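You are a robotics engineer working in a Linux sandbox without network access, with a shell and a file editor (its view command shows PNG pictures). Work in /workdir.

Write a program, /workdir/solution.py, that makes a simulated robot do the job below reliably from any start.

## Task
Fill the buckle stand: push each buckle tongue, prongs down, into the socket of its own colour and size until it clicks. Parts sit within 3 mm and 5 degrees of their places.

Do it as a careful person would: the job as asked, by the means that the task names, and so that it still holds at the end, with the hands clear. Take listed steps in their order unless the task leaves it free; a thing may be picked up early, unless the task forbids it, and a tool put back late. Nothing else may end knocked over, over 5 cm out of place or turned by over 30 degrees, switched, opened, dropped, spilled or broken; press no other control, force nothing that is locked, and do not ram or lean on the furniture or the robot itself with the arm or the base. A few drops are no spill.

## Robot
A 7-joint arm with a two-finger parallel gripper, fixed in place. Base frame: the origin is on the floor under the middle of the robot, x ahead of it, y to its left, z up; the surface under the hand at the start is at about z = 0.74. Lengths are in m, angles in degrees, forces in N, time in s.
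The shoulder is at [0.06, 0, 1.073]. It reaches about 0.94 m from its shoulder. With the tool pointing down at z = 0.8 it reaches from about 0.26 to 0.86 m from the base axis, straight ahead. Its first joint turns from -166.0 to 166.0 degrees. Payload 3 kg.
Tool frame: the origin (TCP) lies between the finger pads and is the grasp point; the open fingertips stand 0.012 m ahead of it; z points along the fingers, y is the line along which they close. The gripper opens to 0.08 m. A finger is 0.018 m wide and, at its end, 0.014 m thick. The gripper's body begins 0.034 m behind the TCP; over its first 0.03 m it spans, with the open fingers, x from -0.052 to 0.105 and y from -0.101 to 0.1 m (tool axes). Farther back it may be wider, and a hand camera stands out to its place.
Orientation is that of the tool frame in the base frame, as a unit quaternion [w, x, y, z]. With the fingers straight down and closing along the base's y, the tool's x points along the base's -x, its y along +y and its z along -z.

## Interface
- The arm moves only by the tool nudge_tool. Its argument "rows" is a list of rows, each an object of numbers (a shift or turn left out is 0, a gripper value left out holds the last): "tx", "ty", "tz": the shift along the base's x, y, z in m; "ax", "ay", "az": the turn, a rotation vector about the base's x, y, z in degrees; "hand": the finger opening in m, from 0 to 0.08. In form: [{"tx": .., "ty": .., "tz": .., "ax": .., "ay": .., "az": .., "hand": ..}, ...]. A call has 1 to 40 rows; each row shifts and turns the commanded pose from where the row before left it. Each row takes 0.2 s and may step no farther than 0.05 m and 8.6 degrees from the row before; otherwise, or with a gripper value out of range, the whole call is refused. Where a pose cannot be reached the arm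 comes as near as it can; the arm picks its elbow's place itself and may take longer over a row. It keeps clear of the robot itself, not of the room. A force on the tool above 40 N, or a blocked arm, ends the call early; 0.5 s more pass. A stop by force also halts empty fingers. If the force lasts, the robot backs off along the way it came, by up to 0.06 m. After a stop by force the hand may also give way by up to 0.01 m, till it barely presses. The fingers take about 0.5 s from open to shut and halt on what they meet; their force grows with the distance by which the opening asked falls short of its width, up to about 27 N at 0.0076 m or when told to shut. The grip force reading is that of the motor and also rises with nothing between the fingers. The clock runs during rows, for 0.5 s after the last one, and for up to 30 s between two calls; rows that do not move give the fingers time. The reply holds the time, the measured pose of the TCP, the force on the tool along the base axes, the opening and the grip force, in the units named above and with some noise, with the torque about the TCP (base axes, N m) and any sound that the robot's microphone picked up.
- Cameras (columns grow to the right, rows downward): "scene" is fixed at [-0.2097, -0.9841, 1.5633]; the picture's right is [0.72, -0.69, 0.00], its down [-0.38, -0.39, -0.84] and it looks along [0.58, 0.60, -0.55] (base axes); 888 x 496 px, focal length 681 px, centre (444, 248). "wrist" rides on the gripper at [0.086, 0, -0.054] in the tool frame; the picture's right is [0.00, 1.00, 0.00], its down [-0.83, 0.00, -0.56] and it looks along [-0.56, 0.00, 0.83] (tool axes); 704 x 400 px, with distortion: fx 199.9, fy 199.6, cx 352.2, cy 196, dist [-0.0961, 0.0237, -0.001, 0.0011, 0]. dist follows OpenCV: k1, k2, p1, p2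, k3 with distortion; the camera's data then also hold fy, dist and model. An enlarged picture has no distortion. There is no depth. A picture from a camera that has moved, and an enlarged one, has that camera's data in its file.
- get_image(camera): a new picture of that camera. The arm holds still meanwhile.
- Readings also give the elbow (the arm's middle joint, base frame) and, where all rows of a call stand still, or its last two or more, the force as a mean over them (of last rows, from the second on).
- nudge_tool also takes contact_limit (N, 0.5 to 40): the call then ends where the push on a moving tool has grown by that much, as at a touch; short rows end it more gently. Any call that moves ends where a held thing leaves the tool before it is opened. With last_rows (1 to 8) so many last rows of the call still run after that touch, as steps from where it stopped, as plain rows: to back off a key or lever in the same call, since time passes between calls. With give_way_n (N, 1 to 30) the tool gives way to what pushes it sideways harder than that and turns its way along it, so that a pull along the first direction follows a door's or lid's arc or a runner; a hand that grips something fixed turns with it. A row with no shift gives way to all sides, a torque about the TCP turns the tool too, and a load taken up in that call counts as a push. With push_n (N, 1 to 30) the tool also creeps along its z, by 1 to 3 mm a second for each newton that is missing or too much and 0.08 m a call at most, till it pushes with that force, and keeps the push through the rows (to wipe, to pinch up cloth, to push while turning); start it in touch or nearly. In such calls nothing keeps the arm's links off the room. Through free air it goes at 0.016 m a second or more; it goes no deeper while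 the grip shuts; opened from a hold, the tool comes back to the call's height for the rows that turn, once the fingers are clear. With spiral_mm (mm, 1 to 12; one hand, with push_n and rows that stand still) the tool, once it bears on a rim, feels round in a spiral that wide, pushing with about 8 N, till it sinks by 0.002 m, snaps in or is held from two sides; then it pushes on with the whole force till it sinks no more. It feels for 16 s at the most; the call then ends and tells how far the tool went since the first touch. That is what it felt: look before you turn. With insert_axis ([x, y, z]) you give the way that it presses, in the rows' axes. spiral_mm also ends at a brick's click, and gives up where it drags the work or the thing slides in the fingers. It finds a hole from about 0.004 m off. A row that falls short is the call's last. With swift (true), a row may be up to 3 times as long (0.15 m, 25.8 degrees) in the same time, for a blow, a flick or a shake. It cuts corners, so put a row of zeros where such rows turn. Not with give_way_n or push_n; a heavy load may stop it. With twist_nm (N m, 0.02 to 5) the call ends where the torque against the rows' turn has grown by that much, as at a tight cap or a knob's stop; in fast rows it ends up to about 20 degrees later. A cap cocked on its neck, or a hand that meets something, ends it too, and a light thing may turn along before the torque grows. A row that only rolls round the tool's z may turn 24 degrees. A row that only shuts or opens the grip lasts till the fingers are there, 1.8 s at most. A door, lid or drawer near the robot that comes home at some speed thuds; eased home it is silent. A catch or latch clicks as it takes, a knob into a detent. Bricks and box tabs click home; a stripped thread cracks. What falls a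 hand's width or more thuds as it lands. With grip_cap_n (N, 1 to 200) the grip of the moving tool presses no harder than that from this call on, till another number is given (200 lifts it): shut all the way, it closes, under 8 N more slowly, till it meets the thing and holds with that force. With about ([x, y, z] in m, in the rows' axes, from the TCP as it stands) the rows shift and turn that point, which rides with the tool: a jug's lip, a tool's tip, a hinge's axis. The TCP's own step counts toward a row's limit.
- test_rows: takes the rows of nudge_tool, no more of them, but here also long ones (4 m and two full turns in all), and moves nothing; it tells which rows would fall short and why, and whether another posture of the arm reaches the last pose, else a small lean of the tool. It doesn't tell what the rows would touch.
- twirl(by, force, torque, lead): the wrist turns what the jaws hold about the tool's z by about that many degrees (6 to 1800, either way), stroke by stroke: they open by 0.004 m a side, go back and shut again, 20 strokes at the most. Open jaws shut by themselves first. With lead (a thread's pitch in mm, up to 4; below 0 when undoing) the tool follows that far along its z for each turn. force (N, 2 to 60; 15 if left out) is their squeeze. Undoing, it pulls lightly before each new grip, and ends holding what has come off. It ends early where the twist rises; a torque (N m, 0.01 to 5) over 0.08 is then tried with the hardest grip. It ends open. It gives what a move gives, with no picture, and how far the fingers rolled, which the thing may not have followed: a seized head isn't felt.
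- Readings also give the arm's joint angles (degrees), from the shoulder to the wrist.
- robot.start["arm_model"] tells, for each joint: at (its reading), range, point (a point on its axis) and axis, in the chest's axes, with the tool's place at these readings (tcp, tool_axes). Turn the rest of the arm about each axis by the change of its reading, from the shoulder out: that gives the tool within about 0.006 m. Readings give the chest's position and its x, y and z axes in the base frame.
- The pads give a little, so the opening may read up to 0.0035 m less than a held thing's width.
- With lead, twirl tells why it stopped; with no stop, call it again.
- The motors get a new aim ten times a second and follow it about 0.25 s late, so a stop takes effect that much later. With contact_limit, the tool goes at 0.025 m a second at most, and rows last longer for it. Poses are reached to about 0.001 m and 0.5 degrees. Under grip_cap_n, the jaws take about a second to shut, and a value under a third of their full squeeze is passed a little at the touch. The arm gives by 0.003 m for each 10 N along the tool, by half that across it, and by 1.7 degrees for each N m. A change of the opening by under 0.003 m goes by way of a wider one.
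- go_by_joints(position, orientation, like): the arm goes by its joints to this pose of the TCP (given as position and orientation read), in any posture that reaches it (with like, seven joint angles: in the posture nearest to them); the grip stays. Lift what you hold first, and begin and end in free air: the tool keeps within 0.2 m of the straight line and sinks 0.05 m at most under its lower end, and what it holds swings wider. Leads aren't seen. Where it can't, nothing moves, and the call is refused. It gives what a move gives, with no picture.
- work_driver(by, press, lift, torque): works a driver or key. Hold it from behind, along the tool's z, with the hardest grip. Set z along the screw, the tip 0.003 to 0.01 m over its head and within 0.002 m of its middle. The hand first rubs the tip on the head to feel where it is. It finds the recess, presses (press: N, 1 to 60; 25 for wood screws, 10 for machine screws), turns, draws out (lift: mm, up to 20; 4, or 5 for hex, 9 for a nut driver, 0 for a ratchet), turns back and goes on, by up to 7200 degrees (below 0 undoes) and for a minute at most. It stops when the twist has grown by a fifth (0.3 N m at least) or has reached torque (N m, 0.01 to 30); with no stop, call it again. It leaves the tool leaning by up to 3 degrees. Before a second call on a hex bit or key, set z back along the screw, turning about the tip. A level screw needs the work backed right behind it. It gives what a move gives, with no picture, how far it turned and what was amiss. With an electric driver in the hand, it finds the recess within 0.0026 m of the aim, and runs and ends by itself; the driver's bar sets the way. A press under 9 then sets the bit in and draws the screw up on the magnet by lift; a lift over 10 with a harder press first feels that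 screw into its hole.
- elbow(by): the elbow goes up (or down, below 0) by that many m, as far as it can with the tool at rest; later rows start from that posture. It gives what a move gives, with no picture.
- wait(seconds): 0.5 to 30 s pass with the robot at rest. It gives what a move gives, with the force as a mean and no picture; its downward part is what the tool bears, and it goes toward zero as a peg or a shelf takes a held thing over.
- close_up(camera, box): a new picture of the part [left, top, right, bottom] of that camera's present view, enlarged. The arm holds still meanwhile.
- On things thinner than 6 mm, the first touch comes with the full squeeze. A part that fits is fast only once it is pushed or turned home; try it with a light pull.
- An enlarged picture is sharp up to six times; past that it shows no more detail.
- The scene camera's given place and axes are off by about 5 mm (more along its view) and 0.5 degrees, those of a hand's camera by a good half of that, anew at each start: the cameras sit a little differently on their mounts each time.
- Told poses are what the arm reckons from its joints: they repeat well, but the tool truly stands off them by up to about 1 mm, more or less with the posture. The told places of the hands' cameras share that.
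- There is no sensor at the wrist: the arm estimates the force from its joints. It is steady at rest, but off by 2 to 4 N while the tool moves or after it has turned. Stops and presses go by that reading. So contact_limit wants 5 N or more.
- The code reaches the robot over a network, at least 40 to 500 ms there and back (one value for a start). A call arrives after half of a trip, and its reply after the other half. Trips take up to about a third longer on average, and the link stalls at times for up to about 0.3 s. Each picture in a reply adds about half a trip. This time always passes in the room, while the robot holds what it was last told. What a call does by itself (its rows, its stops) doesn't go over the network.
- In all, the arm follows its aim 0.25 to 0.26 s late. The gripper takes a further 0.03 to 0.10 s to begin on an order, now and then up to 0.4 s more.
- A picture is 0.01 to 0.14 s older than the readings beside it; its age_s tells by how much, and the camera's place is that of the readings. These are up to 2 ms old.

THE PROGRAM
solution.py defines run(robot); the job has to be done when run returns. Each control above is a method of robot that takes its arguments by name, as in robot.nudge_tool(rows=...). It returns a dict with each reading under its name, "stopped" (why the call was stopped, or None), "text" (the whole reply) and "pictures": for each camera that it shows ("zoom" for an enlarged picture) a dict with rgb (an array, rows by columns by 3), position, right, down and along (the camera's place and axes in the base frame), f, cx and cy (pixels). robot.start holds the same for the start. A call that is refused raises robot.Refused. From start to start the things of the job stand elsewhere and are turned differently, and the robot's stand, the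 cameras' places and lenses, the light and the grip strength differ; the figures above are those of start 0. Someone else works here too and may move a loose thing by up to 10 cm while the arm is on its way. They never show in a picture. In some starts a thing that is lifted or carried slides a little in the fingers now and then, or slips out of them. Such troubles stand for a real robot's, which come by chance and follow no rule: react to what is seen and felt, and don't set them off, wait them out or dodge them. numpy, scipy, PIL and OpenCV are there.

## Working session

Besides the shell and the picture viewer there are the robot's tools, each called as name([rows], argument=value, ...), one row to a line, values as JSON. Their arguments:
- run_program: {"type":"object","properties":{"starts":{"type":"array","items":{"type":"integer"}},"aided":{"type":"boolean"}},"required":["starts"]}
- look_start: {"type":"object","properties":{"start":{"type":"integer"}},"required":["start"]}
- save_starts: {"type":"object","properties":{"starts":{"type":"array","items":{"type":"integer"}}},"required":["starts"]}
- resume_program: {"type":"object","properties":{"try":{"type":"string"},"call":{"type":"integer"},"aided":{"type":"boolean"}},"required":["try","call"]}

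Start 0 reads:
clock: 0.0
position: [0.3768, 0.1521, 1.0695]
orientation: [0.0, 0.001, 1.0, 0.0]
contact_force: [0.0, 0.0, 0.0]
torque: [0.0, 0.0, 0.0]
finger_gap: 0.08
grip_force: 0.0
joint angles: [25.7, -35.4, 0.0, 152.5, 0.0, 62.9, 25.8]
elbow: [-0.044, -0.05, 1.378]
chest position: [0.0, 0.0002, 1.0731]
chest axes: [[1.0, -0.0004, 0.0], [0.0004, 1.0, 0.0], [0.0, 0.0, 1.0]]
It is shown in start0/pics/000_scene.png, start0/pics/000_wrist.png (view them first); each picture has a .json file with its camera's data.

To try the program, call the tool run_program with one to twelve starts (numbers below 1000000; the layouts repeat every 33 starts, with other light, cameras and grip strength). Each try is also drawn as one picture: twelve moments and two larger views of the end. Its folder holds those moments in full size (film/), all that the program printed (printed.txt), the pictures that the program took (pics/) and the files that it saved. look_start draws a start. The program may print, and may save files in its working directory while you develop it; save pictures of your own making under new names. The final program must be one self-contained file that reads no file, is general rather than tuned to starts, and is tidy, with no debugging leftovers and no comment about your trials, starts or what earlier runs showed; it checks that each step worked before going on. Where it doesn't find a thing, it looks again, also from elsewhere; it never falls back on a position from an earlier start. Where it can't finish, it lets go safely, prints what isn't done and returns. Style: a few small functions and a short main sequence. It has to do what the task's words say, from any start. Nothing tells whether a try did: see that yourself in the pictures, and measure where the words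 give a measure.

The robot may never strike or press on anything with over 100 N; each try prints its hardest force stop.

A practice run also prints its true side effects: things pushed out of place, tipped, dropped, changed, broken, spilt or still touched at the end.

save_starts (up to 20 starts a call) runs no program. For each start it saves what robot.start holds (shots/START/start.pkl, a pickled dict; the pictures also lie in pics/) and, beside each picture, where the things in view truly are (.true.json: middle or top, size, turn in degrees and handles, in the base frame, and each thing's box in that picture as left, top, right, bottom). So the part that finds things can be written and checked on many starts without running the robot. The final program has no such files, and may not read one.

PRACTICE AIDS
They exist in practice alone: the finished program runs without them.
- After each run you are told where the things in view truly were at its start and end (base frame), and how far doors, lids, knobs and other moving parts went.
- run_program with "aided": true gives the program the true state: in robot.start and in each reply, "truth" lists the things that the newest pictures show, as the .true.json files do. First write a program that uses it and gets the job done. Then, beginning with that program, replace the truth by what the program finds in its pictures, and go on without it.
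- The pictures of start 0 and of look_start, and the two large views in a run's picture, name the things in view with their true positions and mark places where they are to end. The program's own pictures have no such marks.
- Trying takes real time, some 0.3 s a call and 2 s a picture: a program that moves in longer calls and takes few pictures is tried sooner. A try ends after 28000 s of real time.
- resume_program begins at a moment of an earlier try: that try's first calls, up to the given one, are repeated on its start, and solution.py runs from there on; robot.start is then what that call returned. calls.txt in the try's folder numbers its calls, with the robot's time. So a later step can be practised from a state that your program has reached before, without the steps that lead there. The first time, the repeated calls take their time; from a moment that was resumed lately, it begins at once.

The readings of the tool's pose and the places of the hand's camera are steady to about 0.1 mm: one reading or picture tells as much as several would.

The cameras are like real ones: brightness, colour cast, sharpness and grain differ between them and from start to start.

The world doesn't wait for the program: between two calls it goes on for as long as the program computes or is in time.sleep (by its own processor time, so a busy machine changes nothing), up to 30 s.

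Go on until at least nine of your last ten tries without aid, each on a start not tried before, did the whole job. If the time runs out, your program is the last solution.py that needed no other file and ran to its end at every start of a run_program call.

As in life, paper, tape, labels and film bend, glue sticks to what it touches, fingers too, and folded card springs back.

View /workdir/start0/pics/000_scene.png

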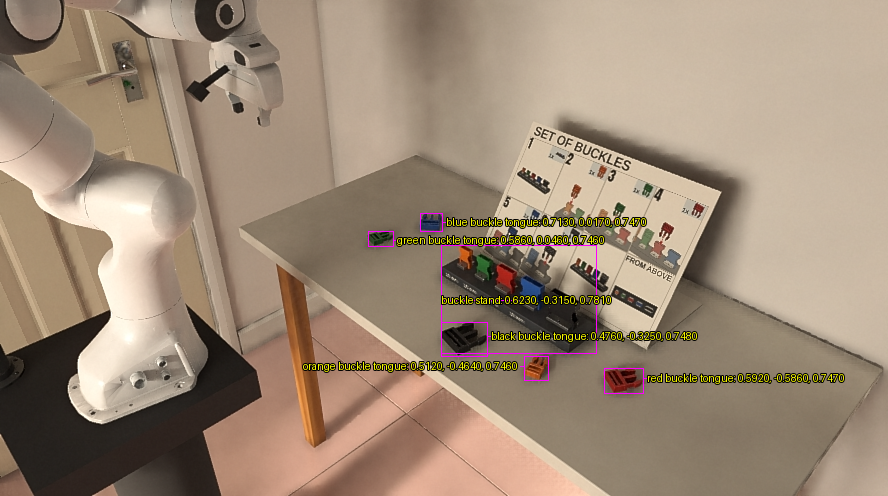

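View /workdir/start0/pics/000_wrist.png

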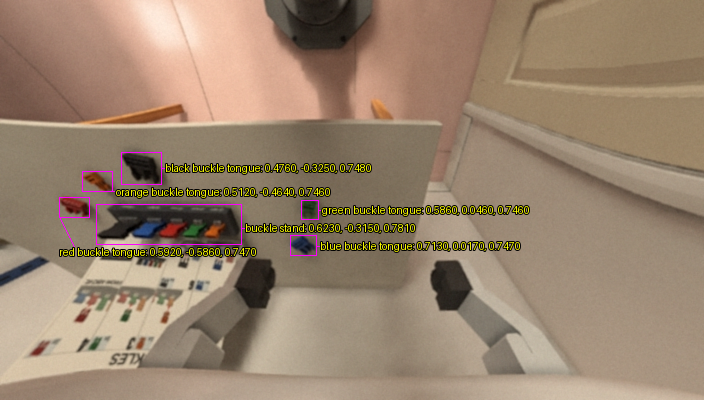

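```bash
cd /workdir; ls -laR . | head -50; cat start0/pics/*.json; nproc; python3 -V; pip list 2>/dev/null
```

```text
.:
total 16
drwxr-xr-x  4 agent agent 4096 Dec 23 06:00 .
drwxr-xr-x 22 root  root  4096 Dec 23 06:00 ..
drwxr-xr-x  2 agent agent 4096 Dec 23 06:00 pics
drwxr-xr-x  3 agent agent 4096 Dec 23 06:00 start0

./pics:
total 8
drwxr-xr-x 2 agent agent 4096 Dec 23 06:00 .
drwxr-xr-x 4 agent agent 4096 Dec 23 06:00 ..

./start0:
total 12
drwxr-xr-x 3 agent agent 4096 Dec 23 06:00 .
drwxr-xr-x 4 agent agent 4096 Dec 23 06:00 ..
drwxr-xr-x 2 agent agent 4096 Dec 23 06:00 pics

./start0/pics:
total 924
drwxr-xr-x 2 agent agent   4096 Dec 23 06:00 .
drwxr-xr-x 3 agent agent   4096 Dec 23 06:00 ..
-rw-r--r-- 1 agent agent    200 Jan  1  1970 000_scene.json
-rw-r--r-- 1 agent agent 550781 Jan  1  1970 000_scene.png
-rw-r--r-- 1 agent agent    273 Jan  1  1970 000_wrist.json
-rw-r--r-- 1 agent agent 375539 Jan  1  1970 000_wrist.png
{"position": [-0.2097, -0.9841, 1.5633], "right": [0.7222, -0.6917, 0.0], "down": [-0.3781, -0.3947, -0.8374], "along": [0.5792, 0.6047, -0.5466], "f": 681.4, "cx": 444.0, "cy": 248.0, "age_s": 0.077}{"position": [0.2896, 0.1525, 1.123], "right": [0.0021, 1.0, 0.0004], "down": [0.8273, -0.0019, 0.5618], "along": [0.5618, -0.0009, -0.8273], "f": 199.9, "cx": 352.2, "cy": 196.0, "fy": 199.6, "dist": [-0.0961, 0.0237, -0.001, 0.0011, 0], "model": "radial", "age_s": 0.034}2
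Python 3.13.15
```

save_starts(starts=[0,1,2,3,4,5,6,7,8,9,10,11,12,13,14,15,16,17,18,19])

```text
shots/0: start.pkl, pics/000_scene.true.json, pics/000_wrist.true.json
shots/1: start.pkl, pics/000_scene.true.json, pics/000_wrist.true.json
shots/2: start.pkl, pics/000_scene.true.json, pics/000_wrist.true.json
shots/3: start.pkl, pics/000_scene.true.json, pics/000_wrist.true.json
shots/4: start.pkl, pics/000_scene.true.json, pics/000_wrist.true.json
shots/5: start.pkl, pics/000_scene.true.json, pics/000_wrist.true.json
shots/6: start.pkl, pics/000_scene.true.json, pics/000_wrist.true.json
shots/7: start.pkl, pics/000_scene.true.json, pics/000_wrist.true.json
shots/8: start.pkl, pics/000_scene.true.json, pics/000_wrist.true.json
shots/9: start.pkl, pics/000_scene.true.json, pics/000_wrist.true.json
shots/10: start.pkl, pics/000_scene.true.json, pics/000_wrist.true.json
shots/11: start.pkl, pics/000_scene.true.json, pics/000_wrist.true.json
shots/12: start.pkl, pics/000_scene.true.json, pics/000_wrist.true.json
shots/13: start.pkl, pics/000_scene.true.json, pics/000_wrist.true.json
shots/14: start.pkl, pics/000_scene.true.json, pics/000_wrist.true.json
shots/15: start.pkl, pics/000_scene.true.json, pics/000_wrist.true.json
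shots/16: start.pkl, pics/000_scene.true.json, pics/000_wrist.true.json
shots/17: start.pkl, pics/000_scene.true.json, pics/000_wrist.true.json
shots/18: start.pkl, pics/000_scene.true.json, pics/000_wrist.true.json
shots/19: start.pkl, pics/000_scene.true.json, pics/000_wrist.true.json
```

look_start(start=1)

```text
clock: 0.0
position: [0.3517, 0.4351, 1.0388]
orientation: [-0.001, 0.001, 1.0, 0.0]
contact_force: [0.0, 0.0, 0.0]
torque: [0.0, 0.0, 0.0]
finger_gap: 0.0801
grip_force: 0.0
joint angles: [56.0, -2.0, 0.1, 125.9, 0.2, 56.1, 56.1]
elbow: [0.1, 0.0588, 1.3919]
chest position: [-0.0001, -0.0, 1.0727]
chest axes: [[1.0, 0.0, 0.0], [0.0, 1.0, 0.0], [0.0, 0.0, 1.0]]
pictures: runs/002_start1/pics/000_scene.png, runs/002_start1/pics/000_wrist.png
```

save_starts(starts=[20,21,22,23,24,25,26,27,28,29,30,31,32])

```text
shots/20: start.pkl, pics/000_scene.true.json, pics/000_wrist.true.json
shots/21: start.pkl, pics/000_scene.true.json, pics/000_wrist.true.json
shots/22: start.pkl, pics/000_scene.true.json, pics/000_wrist.true.json
shots/23: start.pkl, pics/000_scene.true.json, pics/000_wrist.true.json
shots/24: start.pkl, pics/000_scene.true.json, pics/000_wrist.true.json
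shots/25: start.pkl, pics/000_scene.true.json, pics/000_wrist.true.json
shots/26: start.pkl, pics/000_scene.true.json, pics/000_wrist.true.json
shots/27: start.pkl, pics/000_scene.true.json, pics/000_wrist.true.json
shots/28: start.pkl, pics/000_scene.true.json, pics/000_wrist.true.json
shots/29: start.pkl, pics/000_scene.true.json, pics/000_wrist.true.json
shots/30: start.pkl, pics/000_scene.true.json, pics/000_wrist.true.json
shots/31: start.pkl, pics/000_scene.true.json, pics/000_wrist.true.json
shots/32: start.pkl, pics/000_scene.true.json, pics/000_wrist.true.json
```

```bash
cd /workdir; ls -R shots/0 runs; cat shots/0/pics/000_scene.true.json; echo; cat shots/1/pics/000_scene.true.json; python3 -c "
import pickle
s=pickle.load(open('shots/0/start.pkl','rb'))
for k,v in s.items():
    if k!='pictures': print(k,':',v)
for k,v in s['pictures'].items(): print(k,{a:(b if a!='rgb' else b.shape) for a,b in v.items()})
import numpy,scipy,cv2,PIL
print(numpy.__version__,scipy.__version__,cv2.__version__)
"
```

```text
runs:
002_start1

runs/002_start1:
pics

runs/002_start1/pics:
000_scene.json
000_scene.png
000_wrist.json
000_wrist.png

shots/0:
pics
start.pkl

shots/0/pics:
000_scene.json
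000_scene.png
000_scene.true.json
000_wrist.json
000_wrist.png
000_wrist.true.json
{"time_s": 0.0, "things": [{"name": "buckle stand", "centre": [0.623, -0.315, 0.781], "size": [0.33, 0.08, 0.082], "yaw": -91.0, "tilt": 0, "foot_top_z": [0.74, 0.822], "box": [441, 245, 596, 353]}, {"name": "orange buckle tongue", "centre": [0.512, -0.464, 0.746], "size": [0.028, 0.012, 0.047], "yaw": -72.0, "tilt": 90, "foot_top_z": [0.74, 0.752], "box": [524, 356, 548, 380]}, {"name": "green buckle tongue", "centre": [0.586, 0.046, 0.746], "size": [0.033, 0.013, 0.05], "yaw": -103.0, "tilt": 90, "foot_top_z": [0.74, 0.753], "box": [368, 231, 393, 246]}, {"name": "red buckle tongue", "centre": [0.592, -0.586, 0.747], "size": [0.04, 0.014, 0.054], "yaw": -121.0, "tilt": 90, "foot_top_z": [0.74, 0.754], "box": [604, 368, 643, 393]}, {"name": "blue buckle tongue", "centre": [0.713, 0.017, 0.747], "size": [0.046, 0.014, 0.058], "yaw": -51.0, "tilt": 90, "foot_top_z": [0.74, 0.754], "box": [420, 213, 442, 231]}, {"name": "black buckle tongue", "centre": [0.476, -0.325, 0.748], "size": [0.058, 0.016, 0.065], "yaw": -103.0, "tilt": 90, "foot_top_z": [0.74, 0.756], "box": [441, 322, 487, 356]}]}
{"time_s": 0.0, "things": [{"name": "buckle stand", "centre": [0.66, 0.377, 0.781], "size": [0.33, 0.08, 0.082], "yaw": 130.0, "tilt": 0, "foot_top_z": [0.74, 0.822], "box": [440, 183, 590, 354]}, {"name": "orange buckle tongue", "centre": [0.923, 0.132, 0.746], "size": [0.028, 0.012, 0.047], "yaw": -18.0, "tilt": 90, "foot_top_z": [0.74, 0.752], "box": [661, 413, 688, 450]}, {"name": "green buckle tongue", "centre": [0.458, 0.386, 0.746], "size": [0.033, 0.013, 0.05], "yaw": -37.0, "tilt": 90, "foot_top_z": [0.74, 0.753], "box": [376, 237, 408, 264]}, {"name": "red buckle tongue", "centre": [0.791, 0.123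, 0.747], "size": [0.04, 0.014, 0.054], "yaw": -32.0, "tilt": 90, "foot_top_z": [0.74, 0.754], "box": [559, 401, 601, 445]}, {"name": "blue buckle tongue", "centre": [0.484, 0.535, 0.747], "size": [0.046, 0.014, 0.058], "yaw": -52.0, "tilt": 90, "foot_top_z": [0.74, 0.754], "box": [405, 177, 442, 205]}, {"name": "black buckle tongue", "centre": [0.58, 0.239, 0.748], "size": [0.058, 0.016, 0.065], "yaw": -21.0, "tilt": 90, "foot_top_z": [0.74, 0.756], "box": [423, 308, 472, 357]}]}stopped : None
text : clock: 0.0
position: [0.3768, 0.1521, 1.0695]
orientation: [0.0, 0.001, 1.0, 0.0]
contact_force: [0.0, 0.0, 0.0]
torque: [0.0, 0.0, 0.0]
finger_gap: 0.08
grip_force: 0.0
joint angles: [25.7, -35.4, 0.0, 152.5, 0.0, 62.9, 25.8]
elbow: [-0.044, -0.05, 1.378]
chest position: [0.0, 0.0002, 1.0731]
chest axes: [[1.0, -0.0004, 0.0], [0.0004, 1.0, 0.0], [0.0, 0.0, 1.0]]
clock : 0.0
position : [0.3768, 0.1521, 1.0695]
orientation : [0.0, 0.001, 1.0, 0.0]
contact_force : [0.0, 0.0, 0.0]
torque : [0.0, 0.0, 0.0]
finger_gap : 0.08
grip_force : 0.0
joint angles : [25.7, -35.4, 0.0, 152.5, 0.0, 62.9, 25.8]
elbow : [-0.044, -0.05, 1.378]
chest position : [0.0, 0.0002, 1.0731]
chest axes : [[1.0, -0.0004, 0.0], [0.0004, 1.0, 0.0], [0.0, 0.0, 1.0]]
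arm_model : {'at': [25.72, -35.36, -0.03, 152.53, -0.01, 62.86, 25.79], 'range': [[-164.0, 164.0], [-99.0, 99.0], [-164.0, 164.0], [6.0, 174.0], [-164.0, 164.0], [-33.0, 179.0], [-209.0, 119.0]], 'point': [[0.06, 0.0, 0.0], [0.06, 0.0, 0.0], [-0.1048, -0.0794, 0.2577], [-0.0441, -0.0502, 0.3055], [0.2976, 0.1143, 0.2035], [0.2976, 0.1143, 0.2035], [0.3769, 0.1524, 0.0964]], 'axis': [[0.0, 0.0, 1.0], [-0.434, 0.9009, 0.0], [-0.5214, -0.2511, 0.8155], [-0.4336, 0.9011, 0.0003], [0.8016, 0.3859, -0.4567], [-0.4337, 0.9011, 0.0002], [-0.0007, -0.0001, -1.0]], 'slides': [False, False, False, False, False, False, False], 'tcp': [0.3768, 0.1524, -0.0036], 'tool_axes': [[-1.0, 0.0015, 0.0007], [0.0015, 1.0, -0.0001], [-0.0007, -0.0001, -1.0]]}
scene {'position': array([-0.2097, -0.9841,  1.5633]), 'right': array([ 0.7222, -0.6917,  0.    ]), 'down': array([-0.3781, -0.3947, -0.8374]), 'along': array([ 0.5792,  0.6047, -0.5466]), 'f': 681.4, 'cx': 444.0, 'cy': 248.0, 'age_s': 0.077, 'rgb': (496, 888, 3)}
wrist {'position': array([0.2896, 0.1525, 1.123 ]), 'right': array([2.1e-03, 1.0e+00, 4.0e-04]), 'down': array([ 0.8273, -0.0019,  0.5618]), 'along': array([ 0.5618, -0.0009, -0.8273]), 'f': 199.9, 'cx': 352.2, 'cy': 196.0, 'fy': 199.6, 'dist': array([-0.0961,  0.0237, -0.001 ,  0.0011,  0.    ]), 'model': 'radial', 'age_s': 0.034, 'rgb': (400, 704, 3)}
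2.3.5 1.16.1 4.12.0
```

View /workdir/runs/002_start1/pics/000_scene.png

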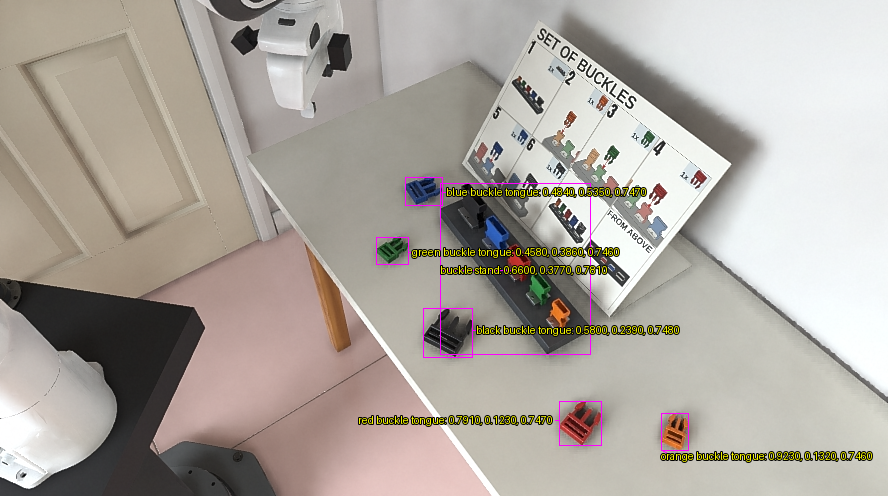

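```bash
cd /workdir; mkdir -p dev; cat > dev/sheet.py <<'E'
import pickle,cv2,numpy as np,json
ims=[]
for i in range(33):
    s=pickle.load(open(f'shots/{i}/start.pkl','rb'))
    im=cv2.resize(s['pictures']['scene']['rgb'][...,::-1],(592,330),interpolation=cv2.INTER_AREA).copy()
    cv2.putText(im,str(i),(5,25),0,0.9,(0,255,255),2)
    ims.append(im)
    t=json.load(open(f'shots/{i}/pics/000_scene.true.json'))['things']
    t2=json.load(open(f'shots/{i}/pics/000_wrist.true.json'))['things']
    d={x['name']:x for x in t2+t}
    print(i,'tcp',np.round(s['position'],2),'sh',np.round(s['chest position'],2),len(t),len(t2),' | '.join(f"{k.split()[0][:3]} {v['centre'][0]:.2f},{v['centre'][1]:.2f},{v['yaw']:.0f}" + (f" t{v['tilt']}" if v['tilt'] not in (90,) and 'stand' not in k else '') for k,v in sorted(d.items(),key=lambda a:'stand' not in a[0])), d['buckle stand']['foot_top_z'])
for k in range(3):
    sub=ims[k*12:(k+1)*12]
    while len(sub)<12: sub.append(np.zeros_like(ims[0]))
    cv2.imwrite(f'dev/sheet{k}.png',np.vstack([np.hstack(sub[r*3:r*3+3]) for r in range(4)]))
E
python3 dev/sheet.py
```

```text
0 tcp [0.38 0.15 1.07] sh [0.   0.   1.07] 6 6 buc 0.62,-0.32,-91 | ora 0.51,-0.46,-72 | gre 0.59,0.05,-103 | red 0.59,-0.59,-121 | blu 0.71,0.02,-51 | bla 0.48,-0.33,-103 [0.74, 0.822]
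1 tcp [0.35 0.44 1.04] sh [-0.   -0.    1.07] 6 6 buc 0.66,0.38,130 | ora 0.92,0.13,-18 | gre 0.46,0.39,-37 | red 0.79,0.12,-32 | blu 0.48,0.54,-52 | bla 0.58,0.24,-21 [0.74, 0.822]
2 tcp [ 0.16 -0.34  1.02] sh [ 0.   -0.    1.07] 7 7 buc 0.28,-0.54,-140 | ora -0.02,-0.63,-131 | gre 0.35,-0.28,-128 | red 0.11,-0.83,175 | blu 0.47,-0.34,-105 | bla 0.20,-0.40,-146 | lea 0.40,-0.67,-134 t0 [0.74, 0.822]
3 tcp [ 0.42 -0.36  1.03] sh [-0.    0.    1.07] 6 6 buc 0.69,-0.09,101 | ora 0.48,-0.40,-63 | gre 0.56,0.02,-81 | red 0.69,-0.50,-149 | blu 0.70,0.14,-76 | bla 0.56,-0.23,-76 [0.74, 0.822]
4 tcp [ 0.38 -0.22  1.05] sh [-0.   -0.    1.07] 7 7 buc 0.57,-0.12,-99 | ora 0.38,-0.44,-61 | gre 0.43,0.17,-95 | red 0.57,-0.41,-88 | blu 0.61,0.21,-113 | bla 0.44,-0.06,-81 | lea 0.75,-0.12,-88 t0 [0.74, 0.822]
5 tcp [0.08 0.45 1.04] sh [0.   0.   1.07] 6 6 buc 0.58,0.45,-47 | ora 0.77,0.23,11 | gre 0.38,0.56,-89 | red 0.66,0.21,-53 | blu 0.50,0.74,-65 | bla 0.53,0.30,-73 [0.74, 0.822]
6 tcp [ 0.54 -0.11  1.08] sh [-0.   -0.    1.07] 6 6 buc 0.70,0.26,-38 | ora 0.80,0.07,-22 | gre 0.39,0.33,-37 | red 0.95,0.05,-51 | blu 0.52,0.45,-27 | bla 0.64,0.07,-64 [0.74, 0.822]
7 tcp [0.36 0.43 1.03] sh [-0.   -0.    1.07] 7 7 buc 0.44,0.52,-32 | ora 0.59,0.30,-38 | gre 0.18,0.54,-49 | red 0.73,0.43,-54 | blu 0.16,0.76,-11 | bla 0.31,0.42,-71 | lea 0.57,0.67,-45 t0 [0.74, 0.822]
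8 tcp [0.3  0.42 1.  ] sh [0.   0.   1.07] 6 6 buc 0.54,0.34,-40 | ora 0.65,-0.03,-32 | gre 0.34,0.47,-76 | red 0.77,0.08,-99 | blu 0.38,0.59,-60 | bla 0.55,0.14,-55 [0.74, 0.822]
9 tcp [0.15 0.46 0.99] sh [-0.    0.    1.07] 6 6 buc 0.59,0.22,-38 | ora 0.66,-0.11,-28 | gre 0.25,0.31,-42 | red 0.79,0.01,-42 | blu 0.47,0.50,-9 | bla 0.54,0.10,-71 [0.74, 0.822]
10 tcp [0.47 0.14 1.01] sh [ 0.   -0.    1.07] 6 6 buc 0.70,0.27,-36 | ora 0.71,0.03,7 | gre 0.43,0.29,-26 | red 0.85,0.11,-47 | blu 0.53,0.55,-35 | bla 0.57,0.15,-61 [0.74, 0.822]
11 tcp [0.13 0.43 1.01] sh [-0.    0.    1.07] 6 6 buc 0.45,0.50,-55 | ora 0.69,0.18,-55 | gre 0.27,0.46,-24 | red 0.80,0.35,-100 | blu 0.31,0.67,-45 | bla 0.41,0.33,-63 [0.74, 0.822]
12 tcp [-0.02  0.41  1.05] sh [0.   0.   1.07] 6 6 buc 0.56,0.38,136 | ora 0.71,0.17,-22 | gre 0.33,0.61,-97 | red 0.82,0.20,-49 | blu 0.43,0.70,-44 | bla 0.45,0.26,-35 [0.74, 0.822]
13 tcp [ 0.49 -0.06  1.09] sh [-0.   -0.    1.07] 6 6 buc 0.72,0.21,138 | ora 0.80,-0.06,-29 | gre 0.40,0.32,-64 | red 0.86,-0.02,-43 | blu 0.46,0.53,-47 | bla 0.50,0.26,-30 [0.74, 0.822]
14 tcp [ 0.47 -0.12  1.04] sh [-0.   -0.    1.07] 7 7 buc 0.62,-0.23,-93 | ora 0.45,-0.45,-30 | gre 0.45,0.12,-99 | red 0.71,-0.48,-120 | blu 0.68,0.17,-102 | bla 0.48,-0.26,-59 | lea 0.81,-0.20,-88 t0 [0.74, 0.822]
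15 tcp [0.1  0.36 1.02] sh [ 0.   -0.    1.07] 6 6 buc 0.63,0.20,-51 | ora 0.72,-0.03,-47 | gre 0.26,0.43,-93 | red 0.60,0.03,-97 | blu 0.38,0.52,-37 | bla 0.42,0.25,-57 [0.74, 0.822]
16 tcp [0.42 0.25 1.05] sh [ 0.   -0.    1.07] 6 6 buc 0.69,0.22,-49 | ora 0.80,-0.08,-43 | gre 0.44,0.35,-59 | red 0.90,-0.04,-56 | blu 0.47,0.27,-60 | bla 0.58,0.09,-86 [0.74, 0.822]
17 tcp [0.51 0.19 1.03] sh [-0.   -0.    1.07] 6 6 buc 0.77,-0.18,-99 | ora 0.66,-0.55,-56 | gre 0.60,0.07,-88 | red 0.75,-0.45,-128 | blu 0.83,0.05,-71 | bla 0.64,-0.16,-62 [0.74, 0.822]
18 tcp [ 0.4  -0.03  1.04] sh [0.   0.   1.07] 6 6 buc 0.71,0.25,-43 | ora 0.81,0.04,-24 | gre 0.48,0.36,-46 | red 0.93,0.13,-66 | blu 0.47,0.55,-36 | bla 0.55,0.23,-18 [0.74, 0.822]
19 tcp [0.35 0.33 1.04] sh [ 0.   -0.    1.07] 6 6 buc 0.34,0.63,-10 | ora 0.60,0.47,38 | gre 0.11,0.57,-50 | red 0.59,0.62,-4 | blu 0.03,0.62,-17 | bla 0.23,0.46,-36 [0.74, 0.822]
20 tcp [-0.02  0.37  1.05] sh [-0.    0.    1.07] 6 6 buc 0.56,0.56,-43 | ora 0.67,0.27,8 | gre 0.28,0.57,-70 | red 0.81,0.33,-56 | blu 0.36,0.72,-16 | bla 0.48,0.42,-17 [0.74, 0.822]
21 tcp [ 0.41 -0.06  1.  ] sh [-0.   -0.    1.07] 6 6 buc 0.67,-0.26,-89 | ora 0.52,-0.48,-57 | gre 0.58,0.07,-118 | red 0.74,-0.47,-98 | blu 0.59,-0.03,-43 | bla 0.55,-0.19,-86 [0.74, 0.822]
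22 tcp [ 0.04 -0.42  0.99] sh [-0.   -0.    1.07] 6 6 buc 0.40,-0.59,-131 | ora 0.08,-0.74,-104 | gre 0.47,-0.35,-158 | red 0.19,-0.71,-166 | blu 0.67,-0.48,-94 | bla 0.22,-0.58,-128 [0.74, 0.822]
23 tcp [0.34 0.39 1.05] sh [-0.   -0.    1.07] 6 6 buc 0.66,0.22,-51 | ora 0.88,-0.04,-32 | gre 0.46,0.43,-74 | red 0.87,0.04,-60 | blu 0.58,0.47,-35 | bla 0.66,0.02,-52 [0.74, 0.822]
24 tcp [0.39 0.27 1.03] sh [-0.    0.    1.07] 6 6 buc 0.56,0.48,-36 | ora 0.82,0.20,-55 | gre 0.30,0.56,-79 | red 0.69,0.21,-101 | blu 0.40,0.68,-27 | bla 0.49,0.33,-17 [0.74, 0.822]
25 tcp [ 0.43 -0.21  1.  ] sh [-0.    0.    1.07] 7 7 buc 0.62,-0.15,-88 | ora 0.61,-0.37,-79 | gre 0.55,0.10,-109 | red 0.65,-0.47,-144 | blu 0.64,0.16,-96 | bla 0.50,-0.12,-66 | lea 0.80,-0.16,-86 t0 [0.74, 0.822]
26 tcp [0.5  0.02 1.08] sh [-0.   -0.    1.07] 6 6 buc 0.62,-0.18,103 | ora 0.49,-0.56,-97 | gre 0.57,0.10,-73 | red 0.64,-0.43,-124 | blu 0.66,0.10,-80 | bla 0.48,-0.19,-112 [0.74, 0.822]
27 tcp [ 0.42 -0.09  1.02] sh [-0.   -0.    1.07] 6 6 buc 0.77,-0.23,80 | ora 0.69,-0.54,-42 | gre 0.75,0.02,-74 | red 0.67,-0.45,-129 | blu 0.85,0.01,-48 | bla 0.62,-0.26,-81 [0.74, 0.822]
28 tcp [0.06 0.42 1.08] sh [ 0.   -0.    1.07] 6 6 buc 0.42,0.34,-53 | ora 0.45,0.05,1 | gre 0.21,0.38,-62 | red 0.62,0.12,-98 | blu 0.22,0.52,-72 | bla 0.26,0.26,-38 [0.74, 0.822]
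29 tcp [ 0.4  -0.13  1.03] sh [-0.    0.    1.07] 6 6 buc 0.22,-0.60,-124 | ora -0.14,-0.71,-90 | gre 0.36,-0.43,-151 | red -0.00,-0.82,-139 | blu 0.50,-0.43,-110 | bla 0.11,-0.52,-157 [0.74, 0.822]
30 tcp [ 0.1  -0.52  1.01] sh [ 0.   -0.    1.07] 6 6 buc 0.40,-0.53,45 | ora 0.14,-0.72,-135 | gre 0.35,-0.33,-163 | red 0.32,-0.83,-162 | blu 0.58,-0.34,-113 | bla 0.18,-0.62,-134 [0.74, 0.822]
31 tcp [0.48 0.07 1.09] sh [-0.    0.    1.07] 6 6 buc 0.69,-0.33,99 | ora 0.58,-0.61,-97 | gre 0.63,-0.08,-91 | red 0.65,-0.63,-89 | blu 0.73,0.03,-106 | bla 0.57,-0.23,-85 [0.74, 0.822]
32 tcp [ 0.49 -0.12  1.02] sh [0.   0.   1.07] 6 6 buc 0.69,0.20,-53 | ora 0.78,-0.10,5 | gre 0.35,0.28,-27 | red 0.93,0.03,-103 | blu 0.46,0.31,-56 | bla 0.56,0.12,-22 [0.74, 0.822]
```

View /workdir/dev/sheet0.png

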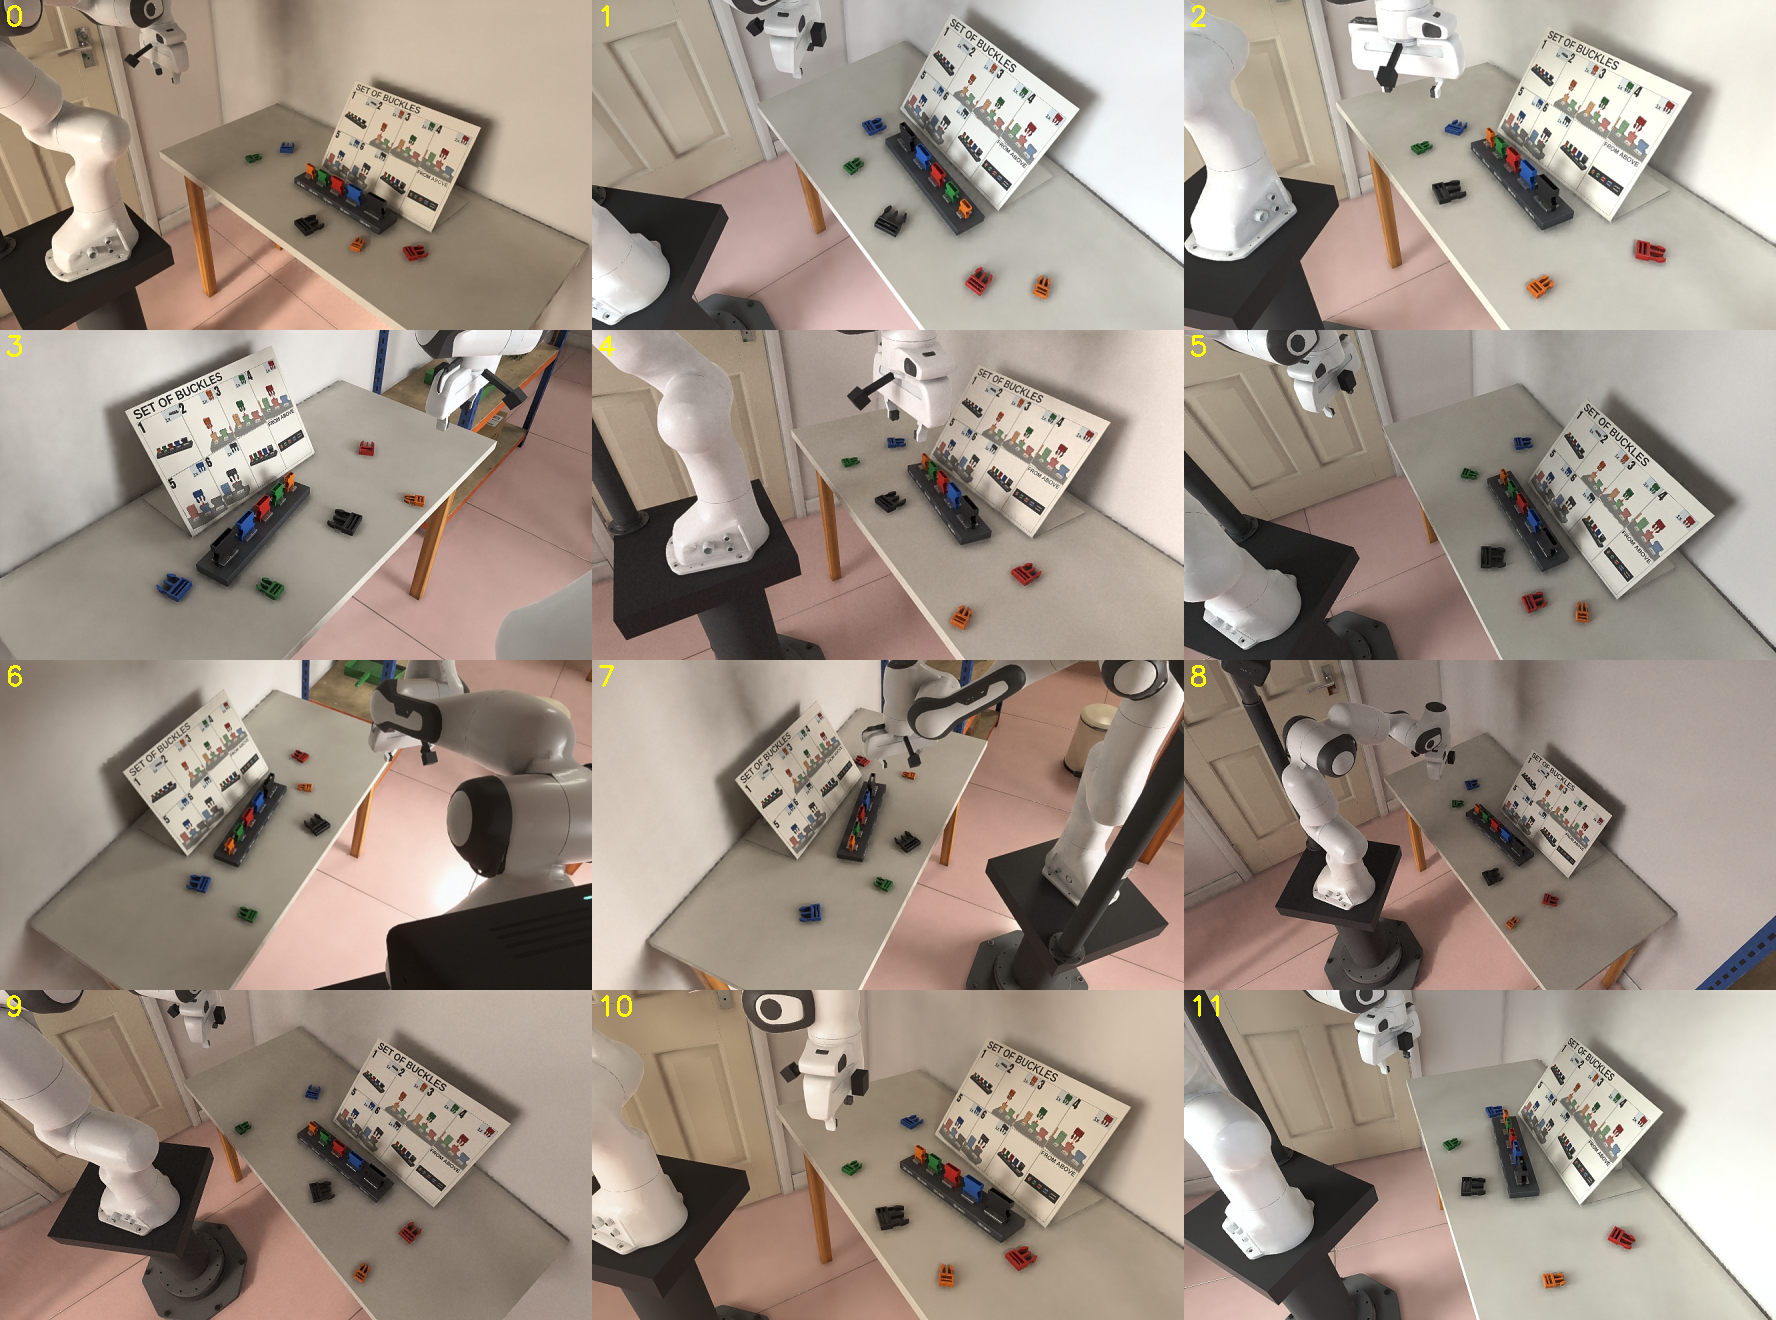

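```bash
cd /workdir; cat shots/2/pics/000_scene.true.json | python3 -m json.tool --compact | tr '}' '\n' | tail -4; cat > solution.py <<'E'
import numpy as np
from scipy.spatial.transform import Rotation as Rot

def pose(r):
    q=r['orientation']
    return np.array(r['position']), Rot.from_quat([q[1],q[2],q[3],q[0]])

def move(robot,r,p,R,hand=None,**kw):
    p0,R0=pose(r)
    d=np.array(p)-p0; w=(R*R0.inv()).as_rotvec(degrees=True)
    n=int(max(1,np.ceil(max(np.linalg.norm(d)/0.04,np.linalg.norm(w)/8))))
    row=dict(tx=d[0]/n,ty=d[1]/n,tz=d[2]/n,ax=w[0]/n,ay=w[1]/n,az=w[2]/n)
    if hand is not None: row['hand']=hand
    return robot.nudge_tool(rows=[row]*n,**kw)

def run(robot):
    r=robot.start
    print(r.get('truth'))
    z=robot.close_up(camera='scene',box=[450,10,740,320]); print(z['text'], {k:(v if k!='rgb' else v.shape) for k,v in z['pictures']['zoom'].items()})
    robot.close_up(camera='scene',box=[440,180,600,360])
    robot.close_up(camera='scene',box=[400,290,500,370])
    robot.close_up(camera='scene',box=[540,385,700,465])
    down=Rot.from_matrix(np.diag([-1,1,-1.]))
    yaw=Rot.from_euler('z',40,degrees=True)
    r=move(robot,r,[0.60,0.24,0.86],yaw*down)
    print(r['text'], r['pictures'].keys())
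    r2=robot.get_image(camera='wrist'); print(r2['text'])
    z=robot.close_up(camera='wrist',box=[252,96,452,296]); print(z['text'], {k:(v if k!='rgb' else v.shape) for k,v in z['pictures']['zoom'].items()})
    r=move(robot,r,[0.60,0.24,0.92],yaw*down)
    r=move(robot,r,[0.65,0.37,0.90],yaw*down)
    robot.get_image(camera='wrist')
    z=robot.close_up(camera='wrist',box=[152,96,552,296])
    print(robot.test_rows(rows=[dict(tx=0.3)]))
E
```

```text
,{"name":"black buckle tongue","centre":[0.197,-0.397,0.748],"size":[0.058,0.016,0.065],"yaw":-146.0,"tilt":90,"foot_top_z":[0.74,0.756],"box":[372,270,424,308]
,{"name":"leaflet","centre":[0.397,-0.67,0.873],"size":[0.42,0.193,0.265],"yaw":-134.0,"tilt":0,"foot_top_z":[0.74,1.005],"box":[469,40,762,334]
]
```

run_program(starts=[1], aided=true)

```text
start 1: the program ran to its end; ended at 10 s after 12 calls; force stops 0; side effects: none; picture: runs/004_start1/film.png
truly, at the start (base frame, m): buckle stand middle [0.66, 0.377, 0.781], turned 130.0 degrees; orange buckle tongue middle [0.923, 0.132, 0.746], turned -18.0 degrees; green buckle tongue middle [0.458, 0.386, 0.746], turned -37.0 degrees; red buckle tongue middle [0.791, 0.123, 0.747], turned -32.0 degrees; blue buckle tongue middle [0.484, 0.535, 0.747], turned -52.0 degrees; black buckle tongue middle [0.58, 0.239, 0.748], turned -21.0 degrees
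truly, at the end (base frame, m): buckle stand middle [0.66, 0.377, 0.781], turned 130.0 degrees; orange buckle tongue middle [0.923, 0.132, 0.746], turned -18.0 degrees; green buckle tongue middle [0.458, 0.386, 0.746], turned -37.0 degrees; red buckle tongue middle [0.791, 0.123, 0.747], turned -32.0 degrees; blue buckle tongue middle [0.484, 0.535, 0.747], turned -52.0 degrees; black buckle tongue middle [0.58, 0.239, 0.748], turned -21.0 degrees; leaflet middle [0.757, 0.529, 0.873], turned -47.0 degrees
065], 'yaw': -21.0, 'tilt': 90, 'foot_top_z': [0.74, 0.756]}]
1.60 times; it has an f, cx and cy of its own {'position': array([ 0.6568, -0.2746,  1.6137]), 'right': array([0.9866, 0.1634, 0.    ]), 'down': array([ 0.1286, -0.7765, -0.6168]), 'along': array([-0.1008,  0.6086, -0.7871]), 'f': 1009.8, 'cx': 202.4, 'cy': 380.8, 'age_s': 0.03, 'rgb': (496, 888, 3)}
clock: 4.8
position: [0.5998, 0.2393, 0.8591]
orientation: [-0.001, -0.342, 0.94, 0.001]
contact_force: [-1.9, 2.4, 0.1]
torque: [-0.32, -0.16, -0.01]
finger_gap: 0.0801
grip_force: 0.1
joint angles: [31.1, 25.0, -7.2, 118.4, 5.1, 37.0, -19.6]
elbow: [0.2429, 0.0979, 1.3249]
joints allow a turn about the tool's z of: [170.0, -230.0]
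chest position: [-0.0001, -0.0, 1.0727]
chest axes: [[1.0, -0.0001, 0.0], [0.0001, 1.0, 0.0], [0.0, 0.0, 1.0]] dict_keys([])
taken
1.89 times; it has an f, cx and cy of its own {'position': array([0.5345, 0.1834, 0.9137]), 'right': array([-0.643 ,  0.7658,  0.0014]), 'down': array([0.635 , 0.5321, 0.5601]), 'along': array([ 0.4282,  0.361 , -0.8285]), 'f': 377.2, 'cx': 352.8, 'cy': 197.8, 'age_s': 0.038, 'rgb': (397, 704, 3)}
{'stopped': None, 'text': 'would fall short: row 1 (row 1: the arm is stretched; short by 0.173 m and 0.0 degrees; no clear posture reaches the last pose from here)', 'would fall short': 'row 1 (row 1: the arm is stretched; short by 0.173 m and 0.0 degrees; no clear posture reaches the last pose from here)', 'truth': [{'name': 'buckle stand', 'centre': [0.66, 0.377, 0.781], 'size': [0.33, 0.08, 0.082], 'yaw': 130.0, 'tilt': 0, 'foot_top_z': [0.74, 0.822]}, {'name': 'orange buckle tongue', 'centre': [0.923, 0.132, 0.746], 'size': [0.028, 0.012, 0.047], 'yaw': -18.0, 'tilt': 90, 'foot_top_z': [0.74, 0.752]}, {'name': 'green buckle tongue', 'centre': [0.458, 0.386, 0.746], 'size': [0.033, 0.013, 0.05], 'yaw': -37.0, 'tilt': 90, 'foot_top_z': [0.74, 0.753]}, {'name': 'red buckle tongue', 'centre': [0.791, 0.123, 0.747], 'size': [0.04, 0.014, 0.054], 'yaw': -32.0, 'tilt': 90, 'foot_top_z': [0.74, 0.754]}, {'name': 'blue buckle tongue', 'centre': [0.484, 0.535, 0.747], 'size': [0.046, 0.014, 0.058], 'yaw': -52.0, 'tilt': 90, 'foot_top_z': [0.74, 0.754]}, {'name': 'black buckle tongue', 'centre': [0.58, 0.239, 0.748], 'size': [0.058, 0.016, 0.065], 'yaw': -21.0, 'tilt': 90, 'foot_top_z': [0.74, 0.756]}, {'name': 'leaflet', 'centre': [0.757, 0.529, 0.873], 'size': [0.42, 0.193, 0.265], 'yaw': -47.0, 'tilt': 0, 'foot_top_z': [0.74, 1.005]}], 'pictures': {}}
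```

```bash
cd /workdir; ls runs/004_start1 runs/004_start1/pics; cat runs/004_start1/calls.txt | cut -c1-200
```

```text
runs/004_start1:
calls.txt
film
film.png
pics
printed.txt
solution.py

runs/004_start1/pics:
000_scene.json
000_scene.png
000_wrist.json
000_wrist.png
001_zoom.json
001_zoom.png
002_zoom.json
002_zoom.png
003_zoom.json
003_zoom.png
004_zoom.json
004_zoom.png
006_wrist.json
006_wrist.png
008_zoom.json
008_zoom.png
011_wrist.json
011_wrist.png
012_zoom.json
012_zoom.png
1 0.2 s close_up
2 0.7 s close_up
3 1.2 s close_up
4 1.7 s close_up
5 4.8 s nudge_tool
6 5.2 s get_image
7 5.7 s close_up
8 7.1 s nudge_tool
9 8.8 s nudge_tool
10 9.2 s get_image
11 9.7 s close_up
12 10.2 s test_rows
```

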